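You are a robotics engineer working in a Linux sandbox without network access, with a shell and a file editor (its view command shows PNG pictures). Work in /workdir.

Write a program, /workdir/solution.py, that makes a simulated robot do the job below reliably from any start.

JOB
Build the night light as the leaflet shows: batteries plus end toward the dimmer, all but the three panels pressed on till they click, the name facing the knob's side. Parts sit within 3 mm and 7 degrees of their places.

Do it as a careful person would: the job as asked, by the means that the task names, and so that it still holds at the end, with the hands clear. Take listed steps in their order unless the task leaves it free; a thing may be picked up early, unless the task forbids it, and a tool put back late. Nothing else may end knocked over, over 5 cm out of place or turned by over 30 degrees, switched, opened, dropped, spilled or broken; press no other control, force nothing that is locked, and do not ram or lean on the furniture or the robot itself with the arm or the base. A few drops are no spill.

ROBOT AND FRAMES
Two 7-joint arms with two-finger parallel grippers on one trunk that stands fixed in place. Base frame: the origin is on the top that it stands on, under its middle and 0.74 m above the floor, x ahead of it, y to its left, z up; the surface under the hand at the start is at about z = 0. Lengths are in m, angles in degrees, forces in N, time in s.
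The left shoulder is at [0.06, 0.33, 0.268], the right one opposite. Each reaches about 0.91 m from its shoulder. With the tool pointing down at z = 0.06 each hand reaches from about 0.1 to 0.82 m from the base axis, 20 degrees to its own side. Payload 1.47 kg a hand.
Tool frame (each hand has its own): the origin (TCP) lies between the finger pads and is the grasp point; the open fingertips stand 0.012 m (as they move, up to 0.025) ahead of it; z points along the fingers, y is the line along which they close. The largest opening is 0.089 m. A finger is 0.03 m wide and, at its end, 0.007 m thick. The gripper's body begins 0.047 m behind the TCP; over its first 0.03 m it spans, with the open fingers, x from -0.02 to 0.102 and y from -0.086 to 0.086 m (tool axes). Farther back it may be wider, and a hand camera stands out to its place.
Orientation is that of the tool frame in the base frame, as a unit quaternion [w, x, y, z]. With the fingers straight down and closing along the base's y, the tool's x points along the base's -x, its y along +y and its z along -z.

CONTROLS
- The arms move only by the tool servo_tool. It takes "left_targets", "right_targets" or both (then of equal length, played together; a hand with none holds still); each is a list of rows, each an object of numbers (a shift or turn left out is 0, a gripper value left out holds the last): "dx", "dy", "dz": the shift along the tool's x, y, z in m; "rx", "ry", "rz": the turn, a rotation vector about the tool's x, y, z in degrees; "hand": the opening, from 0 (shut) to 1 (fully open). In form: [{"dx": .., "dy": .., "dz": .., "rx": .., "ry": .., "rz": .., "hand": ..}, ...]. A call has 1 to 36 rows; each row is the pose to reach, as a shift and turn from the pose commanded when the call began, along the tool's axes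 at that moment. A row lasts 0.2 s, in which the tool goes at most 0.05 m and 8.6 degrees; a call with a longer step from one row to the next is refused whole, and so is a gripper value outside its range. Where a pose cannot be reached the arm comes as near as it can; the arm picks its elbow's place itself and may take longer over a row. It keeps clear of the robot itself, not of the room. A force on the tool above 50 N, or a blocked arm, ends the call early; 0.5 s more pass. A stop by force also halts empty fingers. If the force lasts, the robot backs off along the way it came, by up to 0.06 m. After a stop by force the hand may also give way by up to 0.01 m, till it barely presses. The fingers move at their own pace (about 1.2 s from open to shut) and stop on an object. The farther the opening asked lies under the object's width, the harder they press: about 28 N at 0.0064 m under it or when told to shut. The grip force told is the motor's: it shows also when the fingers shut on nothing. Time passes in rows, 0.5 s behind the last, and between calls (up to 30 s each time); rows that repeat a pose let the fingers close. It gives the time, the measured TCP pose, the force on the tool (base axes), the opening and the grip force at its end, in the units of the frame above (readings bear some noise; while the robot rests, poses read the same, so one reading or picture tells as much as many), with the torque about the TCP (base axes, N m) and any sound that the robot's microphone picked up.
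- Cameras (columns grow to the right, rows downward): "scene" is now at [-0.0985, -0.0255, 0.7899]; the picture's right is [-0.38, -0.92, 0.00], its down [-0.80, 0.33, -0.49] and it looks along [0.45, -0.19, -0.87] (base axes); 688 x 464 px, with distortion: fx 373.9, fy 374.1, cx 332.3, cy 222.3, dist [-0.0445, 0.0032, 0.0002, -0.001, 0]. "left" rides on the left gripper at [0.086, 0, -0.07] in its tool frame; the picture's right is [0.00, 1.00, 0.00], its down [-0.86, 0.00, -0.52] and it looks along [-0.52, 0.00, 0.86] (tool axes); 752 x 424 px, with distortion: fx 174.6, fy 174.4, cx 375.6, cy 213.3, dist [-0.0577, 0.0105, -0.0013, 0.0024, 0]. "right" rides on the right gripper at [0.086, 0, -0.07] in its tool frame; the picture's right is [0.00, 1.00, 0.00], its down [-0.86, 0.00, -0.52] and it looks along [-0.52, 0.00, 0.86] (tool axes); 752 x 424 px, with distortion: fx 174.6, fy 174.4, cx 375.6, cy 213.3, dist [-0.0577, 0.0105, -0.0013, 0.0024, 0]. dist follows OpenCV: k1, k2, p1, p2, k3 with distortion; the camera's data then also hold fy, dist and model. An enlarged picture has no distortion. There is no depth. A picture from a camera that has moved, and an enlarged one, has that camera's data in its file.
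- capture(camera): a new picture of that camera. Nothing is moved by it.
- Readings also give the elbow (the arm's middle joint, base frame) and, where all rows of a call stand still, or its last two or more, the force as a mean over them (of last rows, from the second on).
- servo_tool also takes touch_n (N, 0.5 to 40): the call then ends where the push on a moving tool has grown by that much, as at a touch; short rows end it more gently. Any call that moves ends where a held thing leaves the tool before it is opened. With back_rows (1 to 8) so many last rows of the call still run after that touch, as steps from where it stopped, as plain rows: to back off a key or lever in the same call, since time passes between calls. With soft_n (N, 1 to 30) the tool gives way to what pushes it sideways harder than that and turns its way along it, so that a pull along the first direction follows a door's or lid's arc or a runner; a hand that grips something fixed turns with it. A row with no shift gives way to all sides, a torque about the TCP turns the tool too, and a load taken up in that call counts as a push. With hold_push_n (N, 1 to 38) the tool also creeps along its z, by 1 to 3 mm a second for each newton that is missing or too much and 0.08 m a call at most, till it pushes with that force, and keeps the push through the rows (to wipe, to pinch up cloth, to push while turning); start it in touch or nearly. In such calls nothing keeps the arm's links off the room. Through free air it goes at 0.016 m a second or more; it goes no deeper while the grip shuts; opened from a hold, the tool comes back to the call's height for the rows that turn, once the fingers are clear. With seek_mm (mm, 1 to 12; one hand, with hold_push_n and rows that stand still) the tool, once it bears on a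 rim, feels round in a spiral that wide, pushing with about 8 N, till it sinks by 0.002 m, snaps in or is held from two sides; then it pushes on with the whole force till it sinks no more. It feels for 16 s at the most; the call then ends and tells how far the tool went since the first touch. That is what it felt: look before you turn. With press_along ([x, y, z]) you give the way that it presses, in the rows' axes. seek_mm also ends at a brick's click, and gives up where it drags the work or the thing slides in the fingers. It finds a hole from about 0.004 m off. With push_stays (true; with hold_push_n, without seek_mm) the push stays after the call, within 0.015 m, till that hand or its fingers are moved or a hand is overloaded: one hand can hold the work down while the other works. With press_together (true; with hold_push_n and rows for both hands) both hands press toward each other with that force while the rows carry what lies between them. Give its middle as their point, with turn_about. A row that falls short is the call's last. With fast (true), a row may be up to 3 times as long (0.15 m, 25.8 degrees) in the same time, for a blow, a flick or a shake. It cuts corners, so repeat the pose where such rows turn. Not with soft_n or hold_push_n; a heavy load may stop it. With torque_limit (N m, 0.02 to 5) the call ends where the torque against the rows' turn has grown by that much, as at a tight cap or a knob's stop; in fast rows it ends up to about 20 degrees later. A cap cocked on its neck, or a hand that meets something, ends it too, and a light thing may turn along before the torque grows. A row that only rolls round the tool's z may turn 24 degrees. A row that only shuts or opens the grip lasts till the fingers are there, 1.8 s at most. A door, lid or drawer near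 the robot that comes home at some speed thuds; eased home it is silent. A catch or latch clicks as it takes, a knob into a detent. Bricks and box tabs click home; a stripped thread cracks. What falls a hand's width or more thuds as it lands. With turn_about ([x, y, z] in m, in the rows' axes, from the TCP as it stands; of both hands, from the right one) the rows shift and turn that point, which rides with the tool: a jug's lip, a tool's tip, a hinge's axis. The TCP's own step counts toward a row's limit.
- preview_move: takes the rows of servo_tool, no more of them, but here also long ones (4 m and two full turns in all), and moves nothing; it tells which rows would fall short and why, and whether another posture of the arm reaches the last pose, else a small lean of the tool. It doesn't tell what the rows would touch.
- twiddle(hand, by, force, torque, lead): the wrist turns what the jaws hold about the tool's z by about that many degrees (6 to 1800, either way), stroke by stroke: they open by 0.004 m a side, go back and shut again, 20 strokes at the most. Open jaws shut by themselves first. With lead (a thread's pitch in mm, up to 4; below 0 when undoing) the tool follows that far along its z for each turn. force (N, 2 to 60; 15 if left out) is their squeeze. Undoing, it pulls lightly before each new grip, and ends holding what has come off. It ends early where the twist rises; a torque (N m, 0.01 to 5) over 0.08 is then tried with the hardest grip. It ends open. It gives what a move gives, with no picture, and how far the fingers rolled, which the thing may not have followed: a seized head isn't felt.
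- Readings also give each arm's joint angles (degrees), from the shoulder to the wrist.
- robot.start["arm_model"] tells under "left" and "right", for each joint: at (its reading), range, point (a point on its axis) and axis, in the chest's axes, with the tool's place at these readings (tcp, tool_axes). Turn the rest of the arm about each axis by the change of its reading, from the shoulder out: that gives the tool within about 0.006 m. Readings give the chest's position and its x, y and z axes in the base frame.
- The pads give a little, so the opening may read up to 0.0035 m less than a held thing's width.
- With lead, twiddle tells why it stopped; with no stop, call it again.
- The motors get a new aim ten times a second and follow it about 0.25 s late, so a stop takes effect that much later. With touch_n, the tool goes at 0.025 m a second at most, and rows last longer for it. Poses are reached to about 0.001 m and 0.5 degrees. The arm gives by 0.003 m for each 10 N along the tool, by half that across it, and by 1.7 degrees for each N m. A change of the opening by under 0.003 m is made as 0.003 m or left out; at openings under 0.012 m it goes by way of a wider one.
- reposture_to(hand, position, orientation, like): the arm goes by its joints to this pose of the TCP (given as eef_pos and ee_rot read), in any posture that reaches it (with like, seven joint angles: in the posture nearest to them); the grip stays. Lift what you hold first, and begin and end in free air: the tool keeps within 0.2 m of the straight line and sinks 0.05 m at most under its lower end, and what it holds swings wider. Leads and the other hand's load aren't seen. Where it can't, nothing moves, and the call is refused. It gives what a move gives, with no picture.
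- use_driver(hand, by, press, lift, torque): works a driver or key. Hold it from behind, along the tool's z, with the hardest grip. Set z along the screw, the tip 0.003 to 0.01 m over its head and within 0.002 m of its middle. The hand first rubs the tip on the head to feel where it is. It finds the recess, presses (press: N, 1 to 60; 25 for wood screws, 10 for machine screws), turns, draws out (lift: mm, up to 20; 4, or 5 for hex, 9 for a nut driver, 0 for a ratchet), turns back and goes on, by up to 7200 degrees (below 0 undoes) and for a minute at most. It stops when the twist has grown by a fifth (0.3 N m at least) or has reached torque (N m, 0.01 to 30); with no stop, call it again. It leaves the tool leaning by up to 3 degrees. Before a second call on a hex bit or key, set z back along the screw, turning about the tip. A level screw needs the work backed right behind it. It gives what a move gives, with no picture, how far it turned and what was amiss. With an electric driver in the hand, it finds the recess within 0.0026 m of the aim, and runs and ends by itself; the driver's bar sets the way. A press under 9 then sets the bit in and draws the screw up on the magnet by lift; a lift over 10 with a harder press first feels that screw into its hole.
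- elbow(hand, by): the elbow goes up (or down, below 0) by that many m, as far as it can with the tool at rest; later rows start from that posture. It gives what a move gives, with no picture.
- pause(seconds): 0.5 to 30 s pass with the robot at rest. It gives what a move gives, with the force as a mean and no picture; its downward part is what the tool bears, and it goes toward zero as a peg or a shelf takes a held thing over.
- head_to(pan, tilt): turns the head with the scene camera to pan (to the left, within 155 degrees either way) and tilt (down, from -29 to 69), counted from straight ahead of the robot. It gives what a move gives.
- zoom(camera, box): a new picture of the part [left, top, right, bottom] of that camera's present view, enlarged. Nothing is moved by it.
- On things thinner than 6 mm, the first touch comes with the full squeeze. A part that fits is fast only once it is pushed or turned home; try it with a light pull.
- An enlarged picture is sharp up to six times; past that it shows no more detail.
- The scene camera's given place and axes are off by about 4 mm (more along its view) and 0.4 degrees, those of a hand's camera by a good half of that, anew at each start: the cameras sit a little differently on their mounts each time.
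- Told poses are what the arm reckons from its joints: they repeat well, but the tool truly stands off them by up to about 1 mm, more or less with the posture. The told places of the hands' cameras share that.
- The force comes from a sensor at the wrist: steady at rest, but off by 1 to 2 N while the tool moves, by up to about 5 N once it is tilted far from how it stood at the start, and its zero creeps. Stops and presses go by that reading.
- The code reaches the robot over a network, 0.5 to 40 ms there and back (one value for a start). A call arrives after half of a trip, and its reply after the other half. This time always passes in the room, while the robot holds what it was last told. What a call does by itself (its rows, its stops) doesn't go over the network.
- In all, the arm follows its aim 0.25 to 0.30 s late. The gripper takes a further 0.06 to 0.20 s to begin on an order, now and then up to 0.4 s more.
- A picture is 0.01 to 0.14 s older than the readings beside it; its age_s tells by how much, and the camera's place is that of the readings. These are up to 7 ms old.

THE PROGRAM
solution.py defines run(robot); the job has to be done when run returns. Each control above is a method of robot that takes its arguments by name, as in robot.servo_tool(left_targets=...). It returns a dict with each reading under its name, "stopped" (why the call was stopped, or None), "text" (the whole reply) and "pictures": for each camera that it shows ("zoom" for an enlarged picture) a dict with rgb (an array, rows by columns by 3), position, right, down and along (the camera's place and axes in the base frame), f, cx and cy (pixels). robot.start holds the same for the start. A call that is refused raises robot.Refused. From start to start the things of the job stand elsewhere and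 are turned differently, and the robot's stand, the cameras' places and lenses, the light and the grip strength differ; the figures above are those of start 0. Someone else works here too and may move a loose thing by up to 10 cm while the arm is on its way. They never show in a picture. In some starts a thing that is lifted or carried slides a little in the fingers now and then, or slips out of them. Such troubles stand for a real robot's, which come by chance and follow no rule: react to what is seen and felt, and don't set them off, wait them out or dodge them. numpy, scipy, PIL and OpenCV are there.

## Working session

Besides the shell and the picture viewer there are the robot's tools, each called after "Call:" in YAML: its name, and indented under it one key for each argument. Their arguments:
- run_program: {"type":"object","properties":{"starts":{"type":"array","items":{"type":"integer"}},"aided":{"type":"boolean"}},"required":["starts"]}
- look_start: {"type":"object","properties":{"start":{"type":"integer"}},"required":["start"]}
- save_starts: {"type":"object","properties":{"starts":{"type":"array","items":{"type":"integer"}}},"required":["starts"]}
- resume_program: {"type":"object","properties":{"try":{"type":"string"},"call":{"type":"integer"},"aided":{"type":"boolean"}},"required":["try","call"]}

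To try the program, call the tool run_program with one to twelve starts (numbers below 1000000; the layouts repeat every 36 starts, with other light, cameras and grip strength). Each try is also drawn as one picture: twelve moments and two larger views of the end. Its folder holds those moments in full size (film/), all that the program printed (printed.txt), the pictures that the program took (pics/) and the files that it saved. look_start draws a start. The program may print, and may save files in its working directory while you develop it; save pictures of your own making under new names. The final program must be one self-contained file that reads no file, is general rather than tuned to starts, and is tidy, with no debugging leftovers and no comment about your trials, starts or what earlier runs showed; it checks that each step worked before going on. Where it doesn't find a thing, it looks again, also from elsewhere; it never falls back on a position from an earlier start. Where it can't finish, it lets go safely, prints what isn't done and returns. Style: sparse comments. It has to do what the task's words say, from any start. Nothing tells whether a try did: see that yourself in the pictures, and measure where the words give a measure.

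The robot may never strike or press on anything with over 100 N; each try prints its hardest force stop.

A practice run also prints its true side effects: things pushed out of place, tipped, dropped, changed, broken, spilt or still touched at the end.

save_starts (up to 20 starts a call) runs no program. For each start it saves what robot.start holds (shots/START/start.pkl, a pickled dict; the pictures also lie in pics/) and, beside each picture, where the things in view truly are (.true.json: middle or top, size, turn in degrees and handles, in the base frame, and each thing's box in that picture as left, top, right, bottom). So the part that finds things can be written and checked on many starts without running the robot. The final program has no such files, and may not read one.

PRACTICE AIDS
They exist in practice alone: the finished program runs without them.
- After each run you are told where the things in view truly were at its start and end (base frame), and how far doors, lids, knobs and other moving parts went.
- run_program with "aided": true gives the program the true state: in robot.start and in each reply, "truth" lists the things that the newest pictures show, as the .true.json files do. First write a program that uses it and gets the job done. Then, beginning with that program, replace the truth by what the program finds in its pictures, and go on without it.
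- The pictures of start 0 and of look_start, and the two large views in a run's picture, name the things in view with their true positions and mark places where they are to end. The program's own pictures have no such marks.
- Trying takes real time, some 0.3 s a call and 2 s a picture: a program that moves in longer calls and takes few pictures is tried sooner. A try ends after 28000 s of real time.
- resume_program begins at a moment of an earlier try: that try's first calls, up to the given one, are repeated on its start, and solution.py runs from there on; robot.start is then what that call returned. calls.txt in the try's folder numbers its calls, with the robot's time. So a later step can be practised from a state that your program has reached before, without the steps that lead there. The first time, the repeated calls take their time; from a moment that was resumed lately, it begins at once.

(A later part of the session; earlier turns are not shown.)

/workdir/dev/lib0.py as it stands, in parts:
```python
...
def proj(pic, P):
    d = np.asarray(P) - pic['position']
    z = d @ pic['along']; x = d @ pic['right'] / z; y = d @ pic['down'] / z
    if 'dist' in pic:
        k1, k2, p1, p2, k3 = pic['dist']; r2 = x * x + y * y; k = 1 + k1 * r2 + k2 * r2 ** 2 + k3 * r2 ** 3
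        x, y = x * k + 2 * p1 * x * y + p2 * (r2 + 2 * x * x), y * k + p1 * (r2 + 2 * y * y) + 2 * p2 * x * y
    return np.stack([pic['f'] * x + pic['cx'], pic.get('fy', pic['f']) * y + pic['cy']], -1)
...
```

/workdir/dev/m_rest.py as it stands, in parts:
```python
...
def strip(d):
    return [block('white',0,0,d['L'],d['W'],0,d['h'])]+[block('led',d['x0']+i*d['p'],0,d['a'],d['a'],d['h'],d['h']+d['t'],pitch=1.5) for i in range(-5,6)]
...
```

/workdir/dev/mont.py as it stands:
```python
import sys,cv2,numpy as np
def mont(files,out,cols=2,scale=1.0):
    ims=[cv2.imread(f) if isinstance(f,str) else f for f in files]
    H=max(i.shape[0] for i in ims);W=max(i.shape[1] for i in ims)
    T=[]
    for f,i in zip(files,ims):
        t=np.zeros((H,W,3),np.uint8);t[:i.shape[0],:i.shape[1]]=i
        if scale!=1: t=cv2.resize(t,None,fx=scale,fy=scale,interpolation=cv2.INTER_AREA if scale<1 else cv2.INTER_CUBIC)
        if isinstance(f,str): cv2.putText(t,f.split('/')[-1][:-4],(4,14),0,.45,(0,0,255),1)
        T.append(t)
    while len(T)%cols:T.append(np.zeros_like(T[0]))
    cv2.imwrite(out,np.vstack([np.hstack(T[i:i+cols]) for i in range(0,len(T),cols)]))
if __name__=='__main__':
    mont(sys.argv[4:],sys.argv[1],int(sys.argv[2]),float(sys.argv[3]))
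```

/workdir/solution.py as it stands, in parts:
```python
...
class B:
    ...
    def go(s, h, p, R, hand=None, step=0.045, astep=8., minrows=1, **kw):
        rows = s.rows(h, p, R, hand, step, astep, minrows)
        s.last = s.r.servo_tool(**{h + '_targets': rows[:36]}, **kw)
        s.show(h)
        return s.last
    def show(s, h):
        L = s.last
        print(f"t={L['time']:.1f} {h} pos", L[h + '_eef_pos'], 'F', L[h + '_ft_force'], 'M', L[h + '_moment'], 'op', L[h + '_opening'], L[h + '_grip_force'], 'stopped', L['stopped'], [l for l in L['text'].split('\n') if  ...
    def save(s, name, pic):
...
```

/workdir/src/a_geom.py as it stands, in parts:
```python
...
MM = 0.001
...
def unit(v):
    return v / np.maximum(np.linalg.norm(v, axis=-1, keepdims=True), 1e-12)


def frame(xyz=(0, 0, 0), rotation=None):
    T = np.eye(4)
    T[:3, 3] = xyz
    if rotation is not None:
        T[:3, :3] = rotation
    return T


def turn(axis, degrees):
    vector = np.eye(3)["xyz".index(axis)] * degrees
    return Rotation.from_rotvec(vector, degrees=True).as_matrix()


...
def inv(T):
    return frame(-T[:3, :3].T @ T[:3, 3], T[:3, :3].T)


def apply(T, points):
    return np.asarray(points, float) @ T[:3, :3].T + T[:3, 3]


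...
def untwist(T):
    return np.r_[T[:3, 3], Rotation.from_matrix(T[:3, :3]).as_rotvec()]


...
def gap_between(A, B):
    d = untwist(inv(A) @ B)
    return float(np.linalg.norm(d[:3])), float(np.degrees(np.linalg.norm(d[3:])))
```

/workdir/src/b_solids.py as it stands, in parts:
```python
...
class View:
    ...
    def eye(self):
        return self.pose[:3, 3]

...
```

View /workdir/pics/m.png

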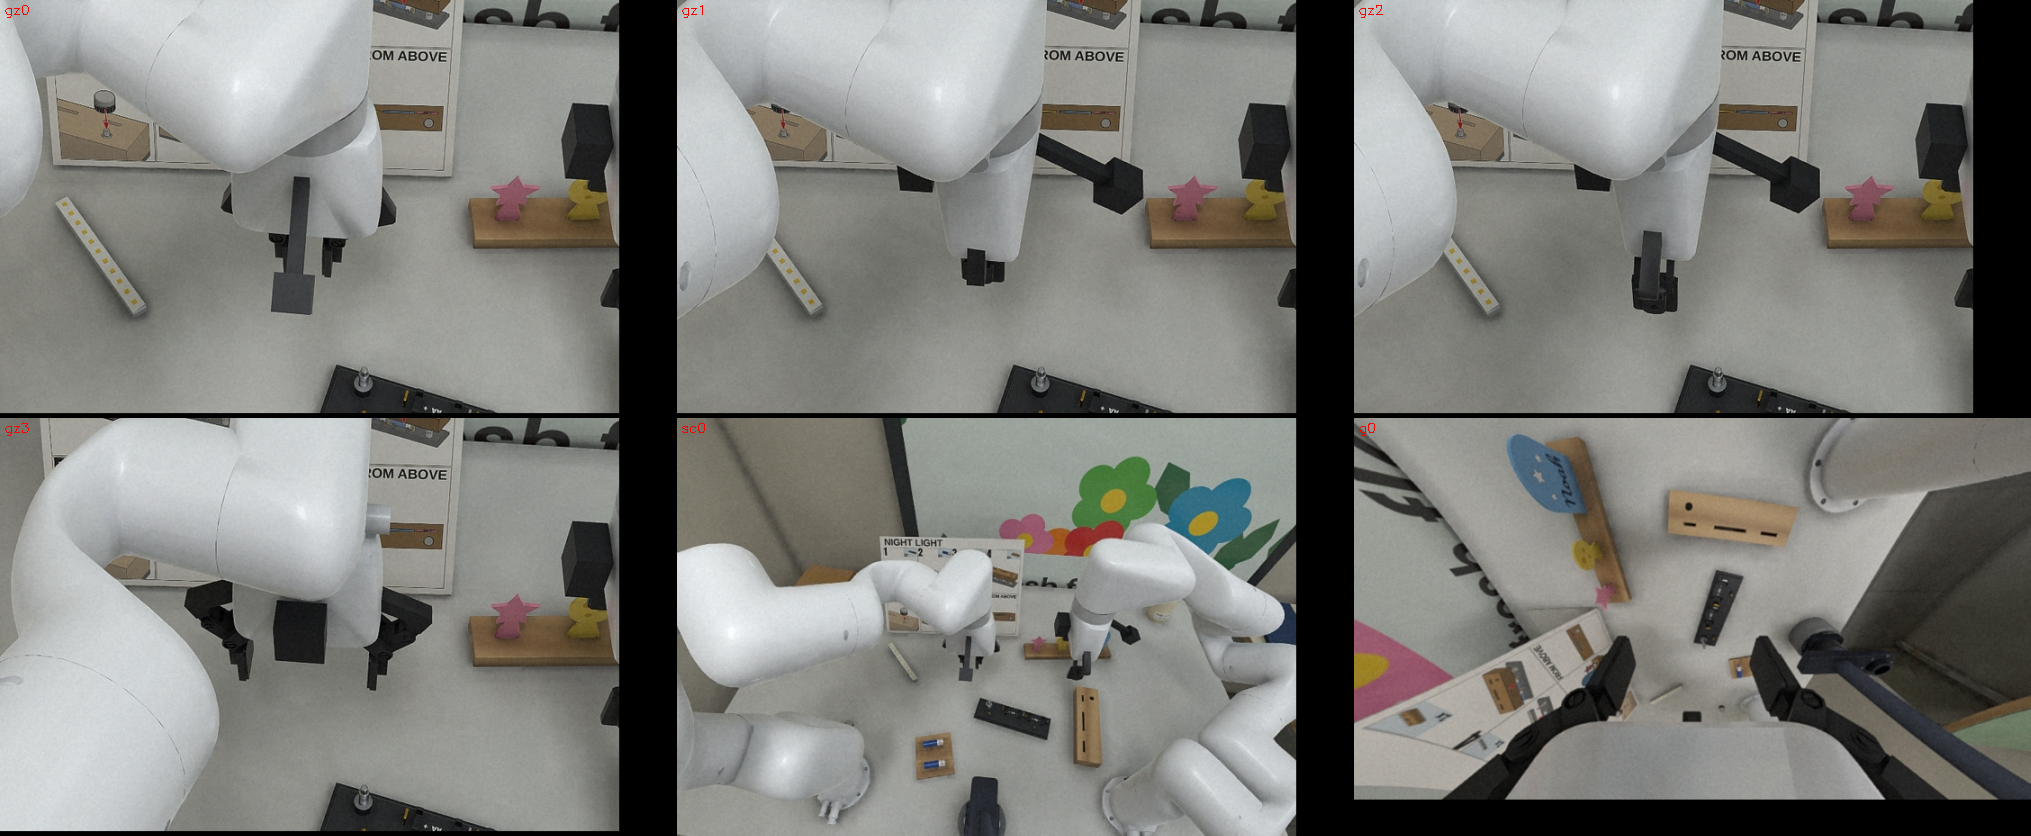

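```bash
cd /workdir && cat > src/c_arms.py <<'EOF'


# ---------------------------------------------------------------- the arms' kinematics and bulk

HANDS = ("left", "right")
DOWN = np.diag([-1.0, 1.0, -1.0])


def pointing_down(xyz, yaw):
    """The tool pose whose camera looks toward yaw."""
    return frame(xyz, turn("z", yaw) @ DOWN)


def tip_lead(opening):
    """How far the fingertips stand ahead of the TCP."""
    return np.sqrt(0.055 ** 2 - (opening / 2 - 0.009) ** 2) - 0.0299


def chain(a, b, count):
    return np.linspace(np.array(a, float), np.array(b, float), count)


def hand_balls(opening):
    """Balls (x, y, z, radius) in the tool frame that cover the hand behind its fingers."""
    half, back = opening / 2 / MM, (tip_lead(opening) - tip_lead(0.018)) / MM
    balls = [chain((86, 0, -70, 22), (86, 0, -70, 22), 1), chain((68, 0, -90, 13), (42, 0, -125, 13), 3),
             chain((-45, 0, -110, 27), (-45, 0, -110, 27), 1),
             chain((0, 0, -105, 42), (0, 0, -145, 46), 2)]
    for side in (-1, 1):
        balls += [chain((0, side * 27, -72, 28), (0, side * 24, -110, 36), 2),
                  chain((0, side * (half + 12), back - 28, 17), (0, side * (half + 26), back - 50, 17), 2),
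                  chain((0, side * (half / 2 + 42), back / 2 - 80, 17), (0, 0, 0, 0), 1)]
    return np.vstack(balls) * MM


def finger_balls(opening):
    lead = tip_lead(opening)
    return np.array([(x, side * (opening / 2 + 0.0035), lead - z, 0.0045 + z / 10)
                     for x in (-0.009, 0, 0.009) for side in (-1, 1) for z in (0.004, 0.014, 0.026)])


class Arm:
    def __init__(self, model, chest):
        self.range = np.radians(model["range"])
        self.points = np.array(model["point"]) + chest
        self.axes = unit(np.array(model["axis"]))
        self.at = np.radians(model["at"])
        self.tool = frame(np.array(model["tcp"]) + chest,
                          Rotation.from_matrix(np.transpose(model["tool_axes"])).as_matrix())
        self.shoulder = self.points[1]
        self.sense = np.sign(self.axes[0, 2])
        upright = self.links(np.zeros((1, 7)))[0]
        balls = [(k, apply(inv(upright[k]), self.shoulder + ball[:3] * MM), ball[3] * MM)
                 for k, group in ARM_BALLS for ball in group]
        self.ball_link, self.ball_centre, self.ball_radius = (np.array(a) for a in zip(*balls))

    def links(self, q):
        """For postures q (n by 7, radians): how each of the eight links lies, from the model's posture."""
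        T = np.tile(np.eye(4), (len(q), 8, 1, 1))
        for i, (point, axis) in enumerate(zip(self.points, self.axes)):
            K, angle = np.cross(np.eye(3), axis), (q[:, i] - self.at[i])[:, None, None]
            T[:, i + 1, :3, :3] = np.eye(3) + np.sin(angle) * K + (1 - np.cos(angle)) * (K @ K)
            T[:, i + 1, :3, 3] = point - T[:, i + 1, :3, :3] @ point
            T[:, i + 1] = T[:, i] @ T[:, i + 1]
        return T

    def tool_at(self, q):
        return self.links(np.atleast_2d(q))[:, 7] @ self.tool

    def balls(self, q):
        T = self.links(np.atleast_2d(q))[:, self.ball_link]
        return np.einsum("nkij,kj->nki", T[..., :3, :3], self.ball_centre) + T[..., :3, 3]
EOF
cat > dev/ov.py <<'EOF'
import sys,pickle; sys.path.insert(0,'/workdir/dev')
exec(open('/workdir/src/a_geom.py').read()+open('/workdir/src/b_solids.py').read()+open('/workdir/src/c_arms.py').read())
from lib0 import proj
from mont import mont
ARM_BALLS=[(0,chain((0,0,-245,68),(0,0,-140,56),3)),
 (1,chain((0,0,-70,56),(0,0,-70,56),1)),(1,chain((0,-40,0,62),(0,40,0,62),2)),
 (2,chain((0,20,70,56),(0,0,200,52),3)),
 (3,chain((25,0,255,56),(25,0,255,56),1)),(3,chain((52,-35,293,56),(52,35,293,56),2)),
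 (4,chain((-5,0,350,56),(-25,0,480,48),3)),
 (5,chain((-25,0,540,45),(-25,0,636,52),3)),
 (6,chain((-101,0,636,48),(-101,0,700,46),2))]
st=pickle.load(open('/workdir/shots/27/start.pkl','rb'))
A={h:Arm(st['arm_model'][h],np.array(st['chest position'])) for h in HANDS}
print(A['left'].tool_at(np.zeros(7)).round(3),A['left'].tool_at(np.radians(st['left_joint angles'])).round(4),st['left_eef_pos'],st['left_ee_rot'])
def draw(im,pic,C,R,col,sc):
    for c,r in zip(C,R):
        d=np.linalg.norm(c-pic['position'])
        if (c-pic['position'])@pic['along']<r*1.2: continue
        n=unit(c-pic['position']); a=unit(np.cross(n,[.3,.2,1])); b=np.cross(n,a); t=np.linspace(0,6.283,30)[:,None]
        P=c+r*d/np.sqrt(d*d-r*r)*(a*np.cos(t)+b*np.sin(t))
        u=proj(pic,P)*sc
        if np.abs(u).max()<4000: cv2.polylines(im,[(u*16).astype(np.int32)],True,col,1,cv2.LINE_AA,4)
def overlay(pic,Q,op,sc=1.4):
    im=cv2.resize(pic['rgb'][:,:,::-1],None,fx=sc,fy=sc,interpolation=cv2.INTER_CUBIC).copy()
    for h in HANDS:
        q=np.radians(Q[h]); draw(im,pic,A[h].balls(q)[0],A[h].ball_radius,(0,0,255),sc)
        hb=np.vstack([hand_balls(op[h]),finger_balls(op[h])]); draw(im,pic,apply(A[h].tool_at(q)[0],hb[:,:3]),hb[:,3],(0,200,0),sc)
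    return im
if __name__=='__main__':
    QL=[[7.7,-22.6,38.7,139.1,16.1,60.0,-144.2],[-9.4,-30.9,53.1,138.6,27.3,63.8,-63.1],[-9.4,-30.9,53.1,138.6,27.3,63.8,-63.1],[-26.2,-46.8,63.6,136.6,42.9,74.1,13.8]]
    QR=[126.6,-90.2,-48.5,140.5,-56.1,115.2,-175.4]
    ims=[overlay(pickle.load(open(f'/workdir/runs/007_start27/{n}{k}.pkl','rb')),dict(left=QL[k],right=QR),dict(left=[.022,.022,.089,.089][k],right=.089)) for n,k in(('gz',0),('gz',1),('gz',3),('sc',0))]
    for s in(0,5):
        S=pickle.load(open(f'/workdir/shots/{s}/start.pkl','rb'))
        ims.append(overlay(S['pictures']['scene'],{h:S[h+'_joint angles'] for h in HANDS},dict(left=.089,right=.089)))
    mont(ims,'/workdir/pics/m.png',2,1)
EOF
python3 dev/ov.py
```

```text
[[[-1.     0.     0.    -0.041]
  [-0.    -1.     0.     0.33 ]
  [ 0.     0.     1.     1.15 ]
  [ 0.     0.     0.     1.   ]]] [[[-1.000e+00  1.000e-03  1.600e-03  5.067e-01]
  [ 1.000e-03  1.000e+00  2.000e-04  3.234e-01]
  [-1.600e-03  2.000e-04 -1.000e+00  2.658e-01]
  [ 0.000e+00  0.000e+00  0.000e+00  1.000e+00]]] [0.5068, 0.3236, 0.266] [0.001, 0.0, 1.0, 0.001]
```

View /workdir/pics/m.png

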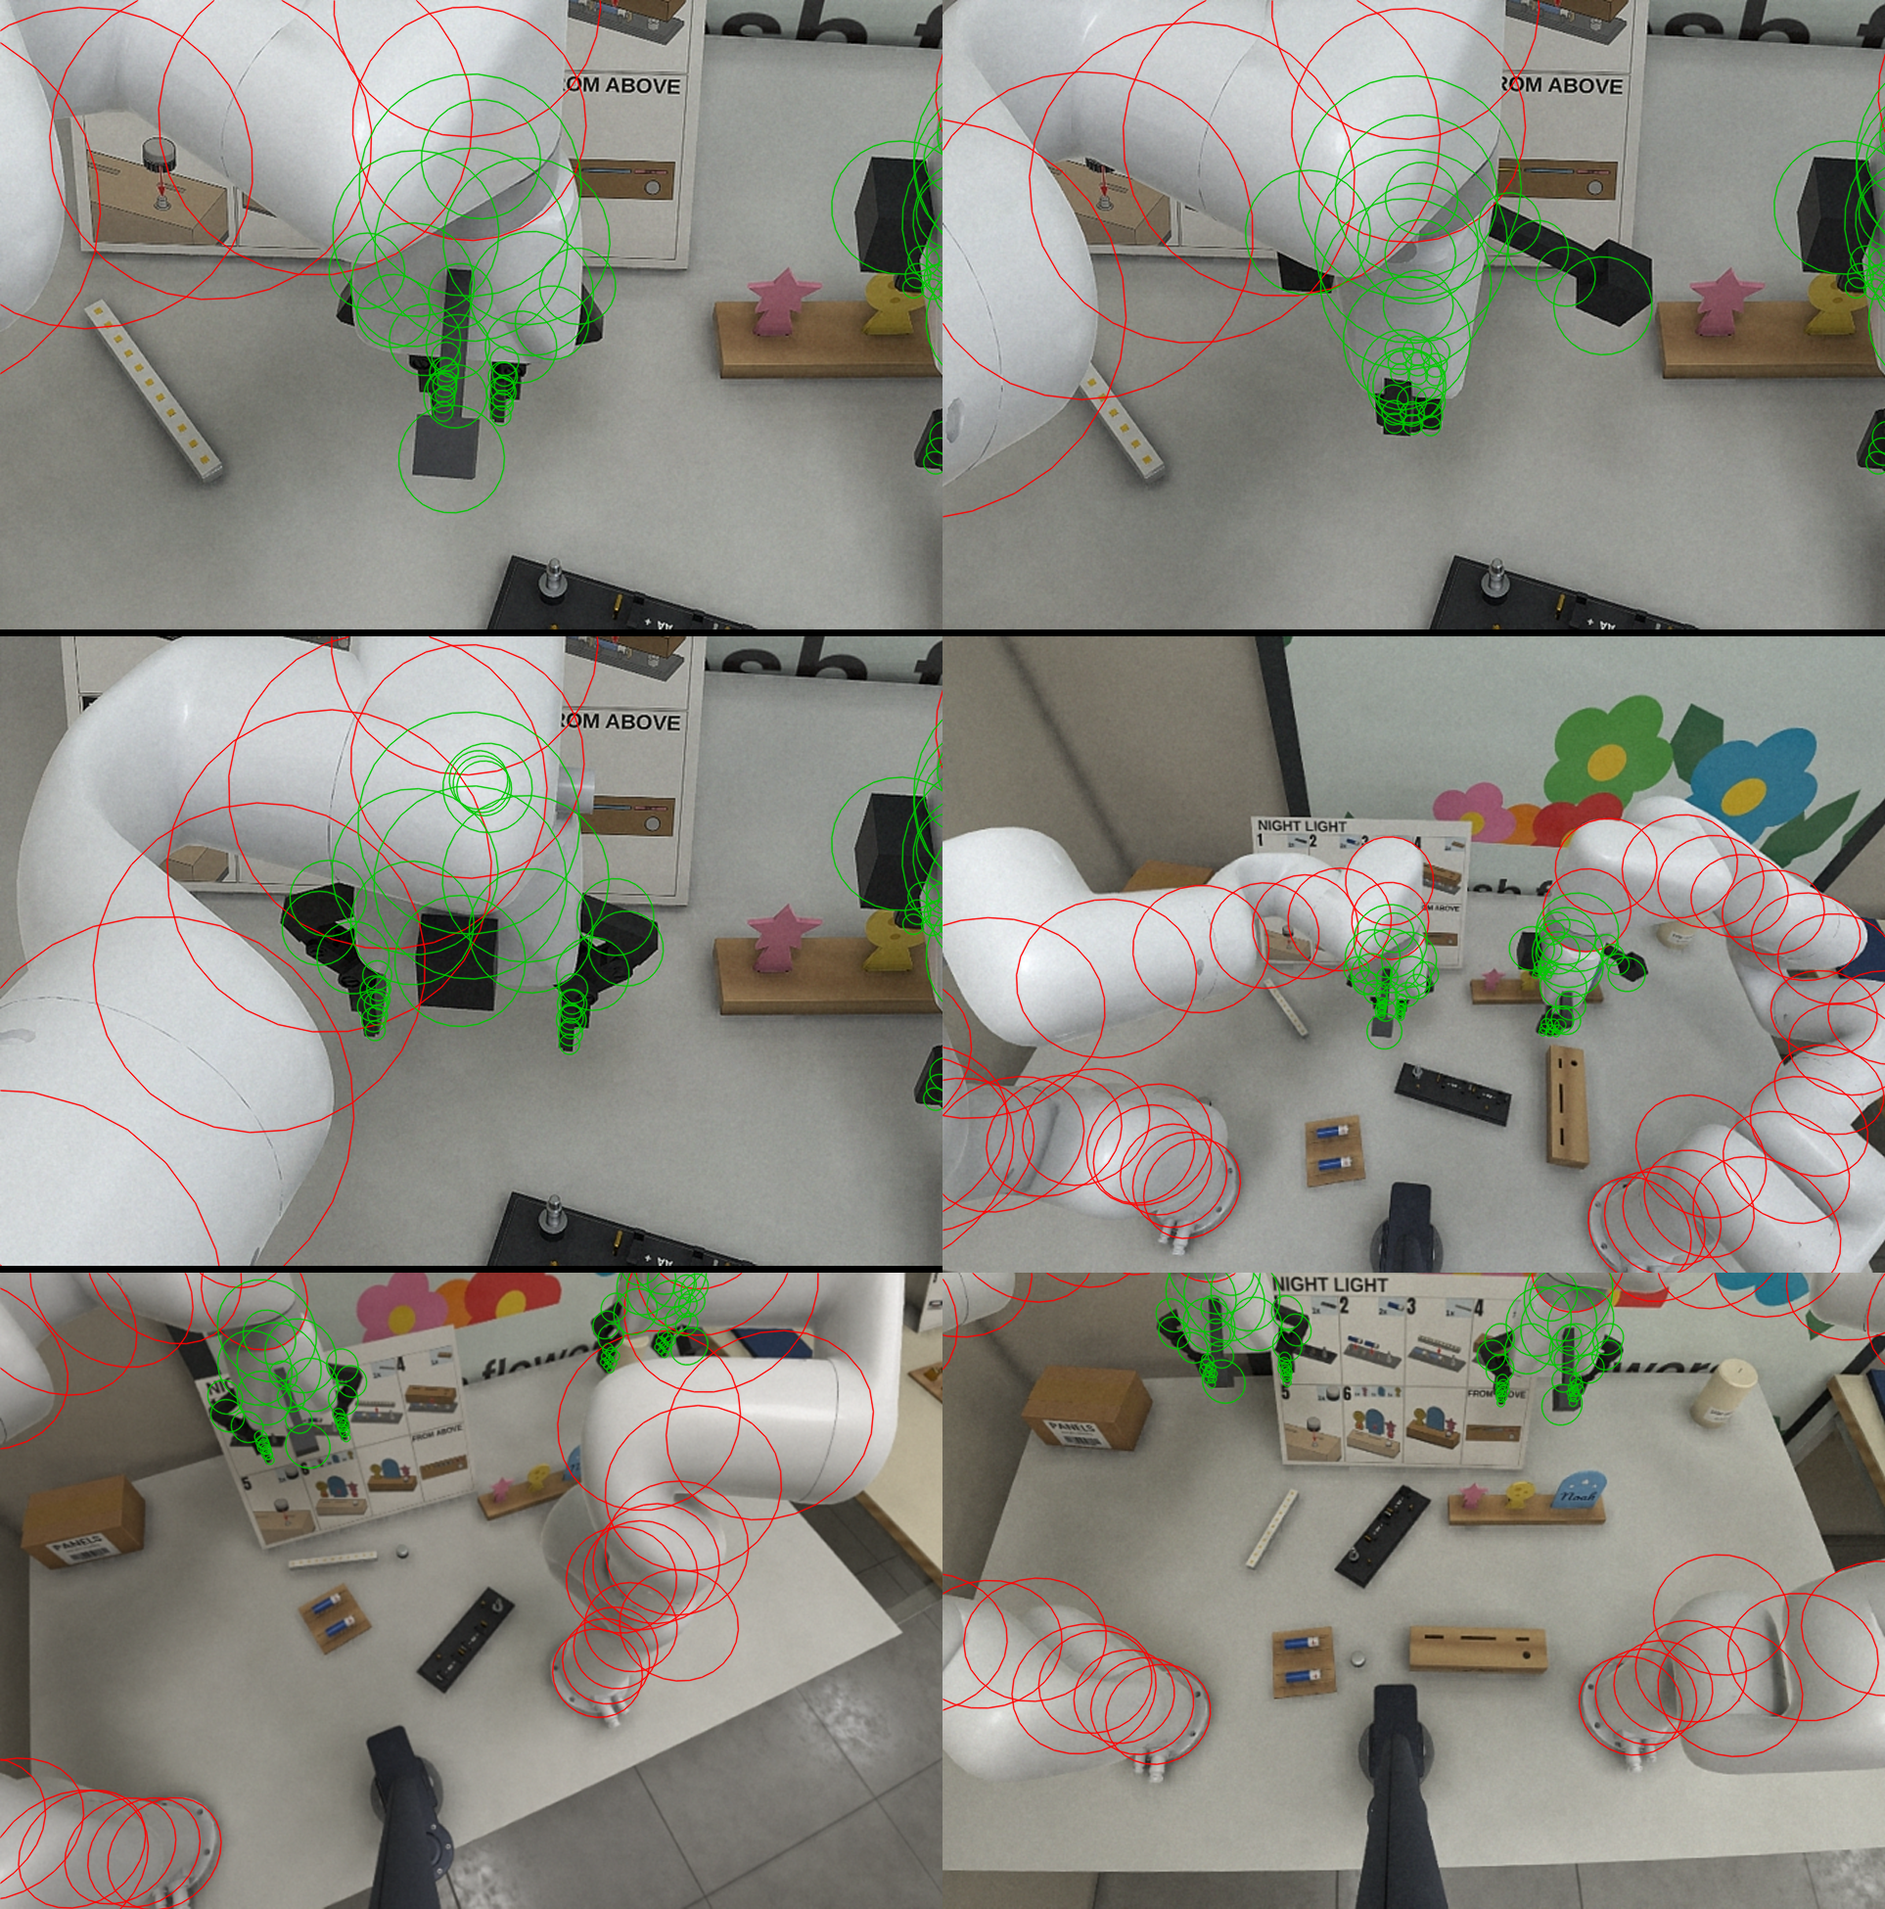

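```bash
cd /workdir && cat > src/c_arms.py <<'EOF'


# ---------------------------------------------------------------- the arms' kinematics and bulk

HANDS = ("left", "right")
DOWN = np.diag([-1.0, 1.0, -1.0])


def pointing_down(xyz, yaw):
    """The tool pose whose camera looks toward yaw."""
    return frame(xyz, turn("z", yaw) @ DOWN)


def tip_lead(opening):
    """How far the fingertips stand ahead of the TCP."""
    return np.sqrt(0.055 ** 2 - (opening / 2 - 0.009) ** 2) - 0.0299


def chain(first, last=None, count=1):
    return np.linspace(first, first if last is None else last, count) * MM


def hand_balls(opening):
    """Balls (x, y, z, radius) in the tool frame that cover the hand behind its fingers."""
    half, back = opening / 2 / MM, (tip_lead(opening) - tip_lead(0.018)) / MM
    balls = [chain((86, 0, -72, 22)), chain((68, 0, -92, 12), (42, 0, -125, 12), 3),
             chain((-45, 0, -105, 27)), chain((0, 0, -105, 40), (0, 0, -145, 46), 2)]
    for side in (-1, 1):
        balls += [chain((0, side * 27, -72, 28), (0, side * 24, -110, 34), 2),
                  chain((0, side * (half + 10), back - 26, 16), (0, side * (half + 27), back - 50, 16), 2),
                  chain((0, side * (half / 2 + 42), back / 2 - 80, 16))]
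    return np.vstack(balls)


def finger_balls(opening):
    lead = tip_lead(opening)
    return np.array([(x, side * (opening / 2 + 0.0035), lead - z, 0.004 + z / 10)
                     for x in (-0.01, 0, 0.01) for side in (-1, 1) for z in (0.004, 0.014, 0.026)])


# By link, in mm from the shoulder, with the arm standing straight up.
ARM_BALLS = [
    (0, chain((0, 0, -245, 68), (0, 0, -140, 56), 3)),
    (1, chain((0, 15, -70, 56))), (1, chain((0, 55, 0, 58))),
    (2, chain((0, -15, 0, 58))), (2, chain((0, -10, 70, 52), (0, 0, 200, 50), 3)),
    (3, chain((25, -25, 255, 54))), (3, chain((52, -65, 293, 52))),
    (4, chain((52, 0, 293, 52))), (4, chain((-5, 0, 350, 52), (-25, 0, 480, 46), 3)),
    (5, chain((-25, 35, 540, 42), (-25, 75, 620, 42), 2)),
    (6, chain((-25, 0, 636, 50))), (6, chain((-101, 0, 636, 46), (-101, 0, 700, 44), 2)),
]


def spun(axis, angles):
    """Rotation matrices about one axis, or one axis each, by angles in radians."""
    return Rotation.from_rotvec(axis * angles[:, None]).as_matrix()


def dots(a, b):
    return np.sum(a * b, -1)


class Arm:
    def __init__(self, model, chest):
        self.range = np.radians(model["range"])
        self.points, self.axes = np.add(model["point"], chest), unit(np.array(model["axis"]))
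        upright = self.links(-np.radians([model["at"]]))[0]
        self.points = np.array([apply(T, p) for T, p in zip(upright, self.points)])
        self.axes = np.array([T[:3, :3] @ a for T, a in zip(upright, self.axes)])
        tool_axes = Rotation.from_matrix(np.transpose(model["tool_axes"])).as_matrix()
        self.tool = upright[7] @ frame(np.add(model["tcp"], chest), tool_axes)
        self.shoulder = self.points[1]
        self.ball_link = np.concatenate([[link] * len(balls) for link, balls in ARM_BALLS])
        balls = np.vstack([balls for _, balls in ARM_BALLS])
        self.ball_centre, self.ball_radius = self.shoulder + balls[:, :3], balls[:, 3]

    def links(self, q):
        """For postures q (n by 7, radians): how the eight links have moved from standing upright."""
        T = np.tile(np.eye(4), (len(q), 8, 1, 1))
        for i, (point, axis) in enumerate(zip(self.points, self.axes)):
            T[:, i + 1, :3, :3] = spun(axis, q[:, i])
            T[:, i + 1, :3, 3] = point - T[:, i + 1, :3, :3] @ point
            T[:, i + 1] = T[:, i] @ T[:, i + 1]
        return T

    def tool_at(self, q):
        return self.links(np.atleast_2d(q))[:, 7] @ self.tool

    def balls(self, q):
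        T = self.links(np.atleast_2d(q))[:, self.ball_link]
        return np.einsum("nkij,kj->nki", T[..., :3, :3], self.ball_centre) + T[..., :3, 3]

    def postures(self, tool, rolls=np.radians(np.arange(-172, 173, 2.0))):
        """Every posture within the joints' ranges that has the tool there and its last joint at one of rolls."""
        shoulder, elbow, wrist, flange = self.points[[1, 3, 4, 6]]
        moved = tool @ inv(self.tool)
        link6 = moved[:3, :3] @ spun(self.axes[6], -rolls)
        reach = apply(moved, flange) + link6 @ (wrist - flange) - shoulder
        upper, fore = elbow - shoulder, wrist - elbow
        lengths = np.linalg.norm(upper), np.linalg.norm(fore)
        cosine = (dots(reach, reach) - lengths[0] ** 2 - lengths[1] ** 2) / (2 * np.prod(lengths))
        bend = np.arccos(np.clip(cosine, -1, 1)) + np.arctan2(upper[0], upper[2]) - np.arctan2(fore[0], fore[2])
        link4 = spun(self.axes[3], bend)
        bent, line = unit(upper + link4 @ fore), unit(reach)
        swung = spun(unit(np.cross(bent, line)), np.arccos(np.clip(dots(bent, line), -1, 1)))
        a, b = swung @ link4 @ self.axes[4], link6 @ self.axes[5]
        fixed = dots(a, line) * dots(b, line)
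        by_cos, by_sin = dots(a, b) - fixed, dots(np.cross(line, a), b)
        ratio = -fixed / np.maximum(np.hypot(by_cos, by_sin), 1e-9)
        real, sense, found = (np.abs(cosine) < 0.995) & (np.abs(ratio) <= 1), np.sign(self.axes[0, 2]), []
        for side, lean in itertools.product((-1, 1), repeat=2):
            U = spun(line, np.arctan2(by_sin, by_cos) + side * np.arccos(np.clip(ratio, -1, 1))) @ swung
            W = np.swapaxes(U @ link4, 1, 2) @ link6
            found.append(np.c_[sense * np.arctan2(lean * U[:, 1, 2], lean * U[:, 0, 2]),
                               lean * np.arccos(np.clip(U[:, 2, 2], -1, 1)),
                               sense * np.arctan2(lean * U[:, 2, 1], -lean * U[:, 2, 0]), bend,
                               sense * np.arctan2(-W[:, 0, 1], W[:, 1, 1]),
                               np.arctan2(-W[:, 2, 0], W[:, 2, 2]), rolls][real])
        q = np.vstack(found)
        return q[np.all((q > self.range[:, 0] + 0.03) & (q < self.range[:, 1] - 0.03), 1)]
EOF
cat > dev/t_ik.py <<'EOF'
import sys,pickle,time; sys.path.insert(0,'/workdir/dev')
exec(open('/workdir/src/a_geom.py').read()+open('/workdir/src/b_solids.py').read()+open('/workdir/src/c_arms.py').read())
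np.set_printoptions(precision=1,suppress=True,linewidth=170)
st=pickle.load(open('/workdir/shots/27/start.pkl','rb'))
A={h:Arm(st['arm_model'][h],np.array(st['chest position'])) for h in HANDS}
for h in HANDS:
  for T in (pointing_down((.3,0,.05),20),pointing_down((.2,.3,.05),-100)):
    t=time.time(); q=A[h].postures(T); t=time.time()-t
    E=np.array([gap_between(T,X) for X in A[h].tool_at(q)])
    print(h,len(q),t,E.max(0)*[1e3,1])
    c=np.abs(q[:,[2,4]]).sum(1); print(np.degrees(q[np.argsort(c)[:24:3]]))
EOF
python3 dev/t_ik.py
```

```text
left 212 0.0006873607635498047 [0.1 0. ]
[[  53.8    7.5    0.2  141.8   -0.    30.7 -106. ]
 [  74.7    8.   -20.2  141.7    5.4   30.9 -110. ]
 [  24.     8.7   29.2  141.6   -8.2   31.  -100. ]
 [  97.9   10.4  -42.8  141.5   13.6   31.6 -116. ]
 [   4.4   11.6   48.2  141.3  -16.4   32.   -94. ]
 [ 111.8   14.1  -56.1  141.    21.8   32.9 -122. ]
 [  -7.3   15.5   59.3  140.8  -24.6   33.6  -88. ]
 [ 120.4   18.6  -64.4  140.4   30.    35.1 -128. ]]
left 170 0.0005371570587158203 [0.1 0. ]
[[ -90.6  -92.1   79.2  177.4 -100.7  -92.6  172. ]
 [ 111.5  -76.5  -74.6  176.4  106.2  -77.4    8. ]
 [ 107.2  -61.6  -69.7  175.1  112.7  -63.4    2. ]
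 [ -79.   -51.6   66.   173.8 -118.2  -54.3 -172. ]
 [ 101.7  -48.7  -64.9  173.3  120.   -51.8   -6. ]
 [ -75.   -44.    62.8  172.5 -123.4  -47.8 -166. ]
 [  97.7  -41.8  -61.9  172.1  125.1  -46.   -12. ]
 [ -71.   -38.1   60.1  171.4 -128.3  -43.  -160. ]]
right 198 0.0005075931549072266 [0.2 0. ]
[[  53.8    7.5    0.1  141.7   -0.    30.7 -146. ]
 [  74.6    8.1  -20.2  141.7    5.4   30.9 -150. ]
 [  24.2    8.7   29.1  141.6   -8.2   31.  -140. ]
 [  97.8   10.4  -42.7  141.4   13.6   31.6 -156. ]
 [   4.6   11.6   48.   141.3  -16.4   31.9 -134. ]
 [ 111.7   14.1  -56.   141.    21.8   32.9 -162. ]
 [  -7.2   15.5   59.2  140.8  -24.6   33.6 -128. ]
 [ 120.4   18.6  -64.3  140.3   30.    35.1 -168. ]]
right 75 0.0004897117614746094 [0.1 0. ]
[[ 76.7  45.8   1.1  80.2  -1.   54.1  -2. ]
 [ 82.6  46.   -7.1  80.1   6.3  54.3  -6. ]
 [ 67.8  46.6  13.4  80.  -11.9  54.8   4. ]
 [ 91.4  47.6 -19.4  79.7  17.3  55.6 -12. ]
 [ 59.2  49.   25.9  79.4 -23.2  56.8  10. ]
 [ 99.8  50.9 -32.2  79.   29.   58.4 -18. ]
 [ 51.   53.3  38.9  78.5 -35.4  60.5  16. ]
 [107.8  56.3 -45.8  77.9  42.   63.2 -24. ]]
```

```bash
cd /workdir && mkdir -p exp && cat > exp/common.py <<'EOF'

import pickle
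np.set_printoptions(precision=2, suppress=True, linewidth=170)
def quat(T):
    x, y, z, w = Rotation.from_matrix(T[:3, :3]).as_quat(); return [float(w), float(x), float(y), float(z)]
class X:
    def __init__(s, robot):
        s.r = robot; s.last = robot.start
        st = robot.start
        s.A = {h: Arm(st['arm_model'][h], np.array(st['chest position'])) for h in HANDS} if 'arm_model' in st else None
        s.cmd = {h: s.pose(h) for h in HANDS}
    def pose(s, h):
        q = s.last[h + '_ee_rot']; return frame(s.last[h + '_eef_pos'], Rotation.from_quat([*q[1:], q[0]]).as_matrix())
    def q(s, h): return np.radians(s.last[h + '_joint angles'])
    def natural(s, h, T):
        q = s.A[h].postures(T); c = np.abs(q[:, [2, 4]]).sum(1) + 3 * np.maximum(np.abs(q[:, 6]) - 2.7, 0); return q[c.argmin()]
    def show(s, h, tag=''):
        L = s.last
        extra = [l for l in L['text'].split('\n') if l.split(':')[0] not in L and l.strip()]
        print(f"{tag} t={L['time']:.1f} {h}", (np.array(L[h + '_eef_pos']) * 1e3).round(1), 'F', L[h + '_ft_force'], 'M', L[h + '_moment'], 'op', L[h + '_opening'], L[h + '_grip_force'], 'stopped', L['stopped'], extra, {k: v for k, v in L.items() if 'sound' in k})
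    def jump(s, h, T, q=None):
        q = s.natural(h, T) if q is None else q; t = s.last['time']; q0 = s.q(h)
        try:
            s.last = s.r.reposture_to(hand=h, position=[float(a) for a in T[:3, 3]], orientation=quat(T), like=[float(a) for a in np.degrees(q)])
        except s.r.Refused as e:
            print('REFUSED', e); return False
        s.cmd[h] = T
        print('jump', h, 'dt', round(s.last['time'] - t, 2), 'maxdq', np.degrees(np.abs(q - q0).max()).round(1), 'qerr', np.degrees(s.q(h) - q), 'err', untwist(inv(T) @ s.pose(h)) * [1e3, 1e3, 1e3, 57.3, 57.3, 57.3], s.last['stopped'])
        return True
    def line(s, h, T, hand=None, step=.03, astep=8., minrows=1, rest=0, tag='', **kw):
        d = untwist(inv(s.cmd[h]) @ T); d[3:] = np.degrees(d[3:])
        n = int(max(minrows, np.ceil(np.linalg.norm(d[:3]) / step), np.ceil(np.linalg.norm(d[3:]) / astep)))
        rows = [dict(zip(('dx', 'dy', 'dz', 'rx', 'ry', 'rz'), map(float, d * min(i, n) / n))) for i in range(1, n + 1 + rest)]
        if hand is not None:
            for r in rows: r['hand'] = float(hand / .089)
        s.last = s.r.servo_tool(**{h + '_targets': rows}, **kw)
        s.cmd[h] = s.pose(h) if s.last['stopped'] or 'hold_push_n' in kw or 'reach' in s.last['text'] else T
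        s.show(h, tag)
    def grip(s, h, w, tag='grip'):
        s.last = s.r.servo_tool(**{h + '_targets': [{'hand': float(min(1, w / .089))}]}); s.show(h, tag)
    def save(s, name, pic, h=None):
        pic = dict(pic, reading={k: v for k, v in s.last.items() if k not in ('pictures', 'text', 'arm_model')})
        if h in HANDS: pic['tcp'] = (s.pose(h)[:3, 3], s.pose(h)[:3, :3]); pic['hand'] = h
        pickle.dump(pic, open(name + '.pkl', 'wb')); cv2.imwrite(name + '.png', pic['rgb'][:, :, ::-1])
    def cap(s, cam, name):
        r = s.r.capture(camera=cam); s.save(name, r['pictures'][cam], cam); return r
    def zoom(s, cam, box, name):
        r = s.r.zoom(camera=cam, box=[int(b) for b in box]); s.save(name, r['pictures']['zoom'], cam); return r
    def zoom_at(s, h, P, size, name):
        T = s.pose(h); d = apply(inv(T), P) - [.086, 0, -.07]; z = d @ [-.517, 0, .856]; u = np.array([d[1], d @ [-.856, 0, -.517]]) / z
        u = u * (1 - .0577 * (u @ u)) * 174.6 + [375.6, 213.3]; w = size / z * 174.6 / 2
        return s.zoom(h, np.clip([u[0] - w, u[1] - w * .56, u[0] + w, u[1] + w * .56], 0, [752, 424, 752, 424]), name)
EOF
cat > dev/build.py <<'EOF'
import sys,glob
files=sorted(glob.glob('/workdir/src/*.py'))+sys.argv[1:]
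open('/workdir/solution.py','w').write(''.join(open(f).read() for f in files))
EOF
cat > exp/e1.py <<'EOF'
def pitched(xyz, yaw, pitch): return pointing_down(xyz, yaw) @ frame((0,0,0), turn('y', -pitch))
def run(robot):
    x = X(robot)
    x.jump('right', pointing_down((.3, -.45, .3), 0))
    x.jump('left', pointing_down((.36, .30, .3), 0))
    x.jump('left', pointing_down((.36, .30, .29), 5))
    x.jump('left', pointing_down((.33, .25, .2), 100))
    x.last = robot.pause(seconds=.5); x.show('left')
    x.jump('left', pointing_down((.33, .25, .2), 260))
    x.jump('left', pointing_down((.33, .25, .2), -10))
    x.jump('right', pitched((.3, -.15, .45), 90, 50))
    x.cap('right', 'a0')
    x.jump('left', pointing_down((.3, .6, .2), 0))
    x.cap('right', 'a1')
    x.jump('left', pointing_down((.12, .12, .15), -90))
    x.cap('right', 'a2')
    robot.head_to(pan=50, tilt=50); x.cap('scene', 'a3')
    x.jump('left', pointing_down((.36, .30, .3), 0))
    x.cap('scene', 'a4')
    x.jump('right', pitched((.36, -.2, .3), 150, 50))
    x.cap('right', 'a5')
    x.jump('right', pitched((.06, -.2, .2), 90, 30))
    x.cap('right', 'a6')
    x.jump('right', pitched((.58, -.3, .2), 90, 30))
    x.cap('right', 'a7')
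    x.jump('right', pointing_down((.3, -.45, .3), 0))
    print(x.last['text'])
EOF
python3 dev/build.py exp/common.py exp/e1.py
```

```text
(no output)
```

Call:
run_program:
  starts: [27]
  aided: true

```text
start 27: the program ran to its end; ended at 58 s after 24 calls; force stops 0; side effects: none; picture: runs/008_start27/film.png
truly, at the start (base frame, m): night light base middle [0.247, -0.062, 0.026], turned 77.0 degrees; yellow moon panel middle [0.471, -0.206, 0.046], turned -84.0 degrees; blue name panel middle [0.48, -0.3, 0.06], turned -84.0 degrees; pink star panel middle [0.464, -0.131, 0.046], turned -84.0 degrees; battery middle [0.114, 0.121, 0.013], turned -76.0 degrees; battery middle [0.162, 0.133, 0.013], turned -76.0 degrees; white light strip middle [0.392, 0.267, 0.007], turned 42.0 degrees; wooden cover middle [0.24, -0.252, 0.018], turned -6.0 degrees; dimmer knob middle [0.188, 0.361, 0.009], turned 169.0 degrees; leaflet middle [0.605, 0.138, 0.133], turned -87.0 degrees; panel stand middle [0.473, -0.225, 0.009], turned -84.0 degrees; stock carton middle [0.65, 0.59, 0.04], turned -97.0 degrees
truly, at the end (base frame, m): night light base middle [0.247, -0.062, 0.026], turned 77.0 degrees; yellow moon panel middle [0.471, -0.206, 0.046], turned -84.0 degrees; blue name panel middle [0.48, -0.3, 0.06], turned -84.0 degrees; pink star panel middle [0.464, -0.131, 0.046], turned -84.0 degrees; battery middle [0.114, 0.121, 0.013], turned -76.0 degrees; battery middle [0.162, 0.133, 0.013], turned -76.0 degrees; white light strip middle [0.392, 0.267, 0.007], turned 42.0 degrees; wooden cover middle [0.24, -0.252, 0.018], turned -6.0 degrees; leaflet middle [0.605, 0.138, 0.133], turned -87.0 degrees; panel stand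 middle [0.473, -0.225, 0.009], turned -84.0 degrees; battery board middle [0.137, 0.127, 0.005], turned -76.0 degrees; pillar candle middle [0.65, -0.55, 0.055], turned -83.0 degrees
.78  -39.52   19.98  -36.01  -76.87 -137.4 ] err [0.1  0.   0.1  0.   0.11 0.11] None
jump left dt 6.1 maxdq 213.1 qerr [ 70.31  31.2   41.27  14.01   8.56 -59.06  65.9 ] err [ 0.   -0.1   0.1   0.23 -0.11  0.23] None
jump left dt 6.2 maxdq 281.9 qerr [-0.07  0.16  0.11 -0.08  0.08  0.08  0.2 ] err [ 0.02 -0.2   0.1  -0.12  0.11 -0.16] None
jump left dt 2.6 maxdq 91.8 qerr [-0.41 -0.15  0.51  0.11  0.16  0.04  0.1 ] err [-0.1   0.59  0.2   0.09 -0.07 -0.23] None
 t=17.9 left [329.5 250.1 200.2] F [0.1, -0.2, 0.0] M [0.04, 0.0, 0.0] op 0.0888 0.0 stopped None [] {}
jump left dt 3.8 maxdq 160.0 qerr [-0.41 -0.02  0.33  0.1   0.27 -0.17 -0.2 ] err [-0.12 -0.08  0.3  -0.09 -0.07 -0.18] None
jump left dt 5.7 maxdq 251.8 qerr [ 0.7  -0.46 -0.76  0.02 -0.46  0.19  0.3 ] err [-0.08  0.12 -0.5   0.22 -0.13  0.1 ] None
jump right dt 6.3 maxdq 299.4 qerr [-12.75   7.27   4.34  -0.32  12.66   1.63 -11.3 ] err [-0.19  0.    0.23  0.11  0.24  0.04] None
jump left dt 6.4 maxdq 287.7 qerr [ 2.14  0.14 -1.92 -0.24 -0.75  0.2   0.7 ] err [-0.4   0.   -0.4   0.11  0.11  0.  ] None
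jump left dt 2.9 maxdq 108.8 qerr [-2.59 -0.06  3.04 -0.32  2.53  0.34 -1.9 ] err [-0.5  -0.5   0.3  -0.08  0.24  0.08] None
jump left dt 5.3 maxdq 222.3 qerr [ 70.11  31.    41.27  13.91   8.66 -58.86  65.8 ] err [ 0.   -0.4   0.2   0.11  0.    0.11] None
jump right dt 2.5 maxdq 92.6 qerr [ 0.15 -0.15 -0.29  0.16  0.05 -0.24  0.1 ] err [ 0.24  0.25 -0.29  0.39 -0.04  0.13] None
REFUSED it found no way there; nothing moved
jump right dt 1.7 maxdq 45.3 qerr [-0.29  0.34  0.28 -0.24  0.11  0.25 -0.1 ] err [ 0.49 -0.4   0.64 -0.18 -0.18 -0.04] None
jump right dt 5.3 maxdq 159.3 qerr [-111.21   48.78  -39.52   19.88  -35.91  -76.87 -137.6 ] err [ 0.1  -0.3  -0.2  -0.11  0.11 -0.11] None
time: 57.8
left_eef_pos: [0.3601, 0.2998, 0.3]
left_ee_rot: [0.0, 0.002, 1.0, -0.001]
left_ft_force: [-0.1, 0.1, -0.3]
left_moment: [-0.02, -0.02, 0.0]
left_opening: 0.0888
left_grip_force: 0.0
left_joint angles: [-91.0, -82.0, 44.0, 129.8, 50.8, 117.3, 125.8]
left_elbow: [0.101, 0.0461, 0.3461]
right_eef_pos: [0.2999, -0.4503, 0.3002]
right_ee_rot: [-0.001, -0.001, 1.0, 0.001]
right_ft_force: [0.0, 0.3, -0.1]
right_moment: [-0.05, 0.0, 0.0]
right_opening: 0.0888
right_grip_force: 0.2
right_joint angles: [42.4, -64.6, -39.5, 137.1, -35.5, 99.3, -163.6]
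right_elbow: [-0.0999, -0.5221, 0.43]
chest position: [-0.0, -0.0001, 0.268]
chest axes: [[1.0, 0.0, 0.0], [0.0, 1.0, 0.0], [0.0, 0.0, 1.0]]
head pan, tilt: [49.9, 50.1]
```

```bash
cd /workdir && head -5 runs/008_start27/printed.txt; head -c 1500 runs/008_start27/calls.txt; python3 dev/mont.py pics/m.png 3 0.9 runs/008_start27/a?.png
```

```text
jump right dt 2.0 maxdq 125.5 qerr [-111.11   48.78  -39.52   19.98  -36.01  -76.87 -137.4 ] err [0.1  0.   0.1  0.   0.11 0.11] None
jump left dt 6.1 maxdq 213.1 qerr [ 70.31  31.2   41.27  14.01   8.56 -59.06  65.9 ] err [ 0.   -0.1   0.1   0.23 -0.11  0.23] None
jump left dt 6.2 maxdq 281.9 qerr [-0.07  0.16  0.11 -0.08  0.08  0.08  0.2 ] err [ 0.02 -0.2   0.1  -0.12  0.11 -0.16] None
jump left dt 2.6 maxdq 91.8 qerr [-0.41 -0.15  0.51  0.11  0.16  0.04  0.1 ] err [-0.1   0.59  0.2   0.09 -0.07 -0.23] None
 t=17.9 left [329.5 250.1 200.2] F [0.1, -0.2, 0.0] M [0.04, 0.0, 0.0] op 0.0888 0.0 stopped None [] {}
1 2.0 s reposture_to
2 8.1 s reposture_to
3 14.3 s reposture_to
4 16.9 s reposture_to
5 17.9 s pause
6 21.7 s reposture_to
7 27.4 s reposture_to
8 33.7 s reposture_to
9 33.7 s capture
10 40.1 s reposture_to
11 40.1 s capture
12 43.0 s reposture_to
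13 43.0 s capture
14 44.5 s head_to
15 44.5 s capture
16 48.3 s reposture_to
17 48.3 s capture
18 50.8 s reposture_to
19 50.9 s capture
20 50.9 s capture
21 52.5 s reposture_to
22 52.5 s capture
23 57.8 s reposture_to
```

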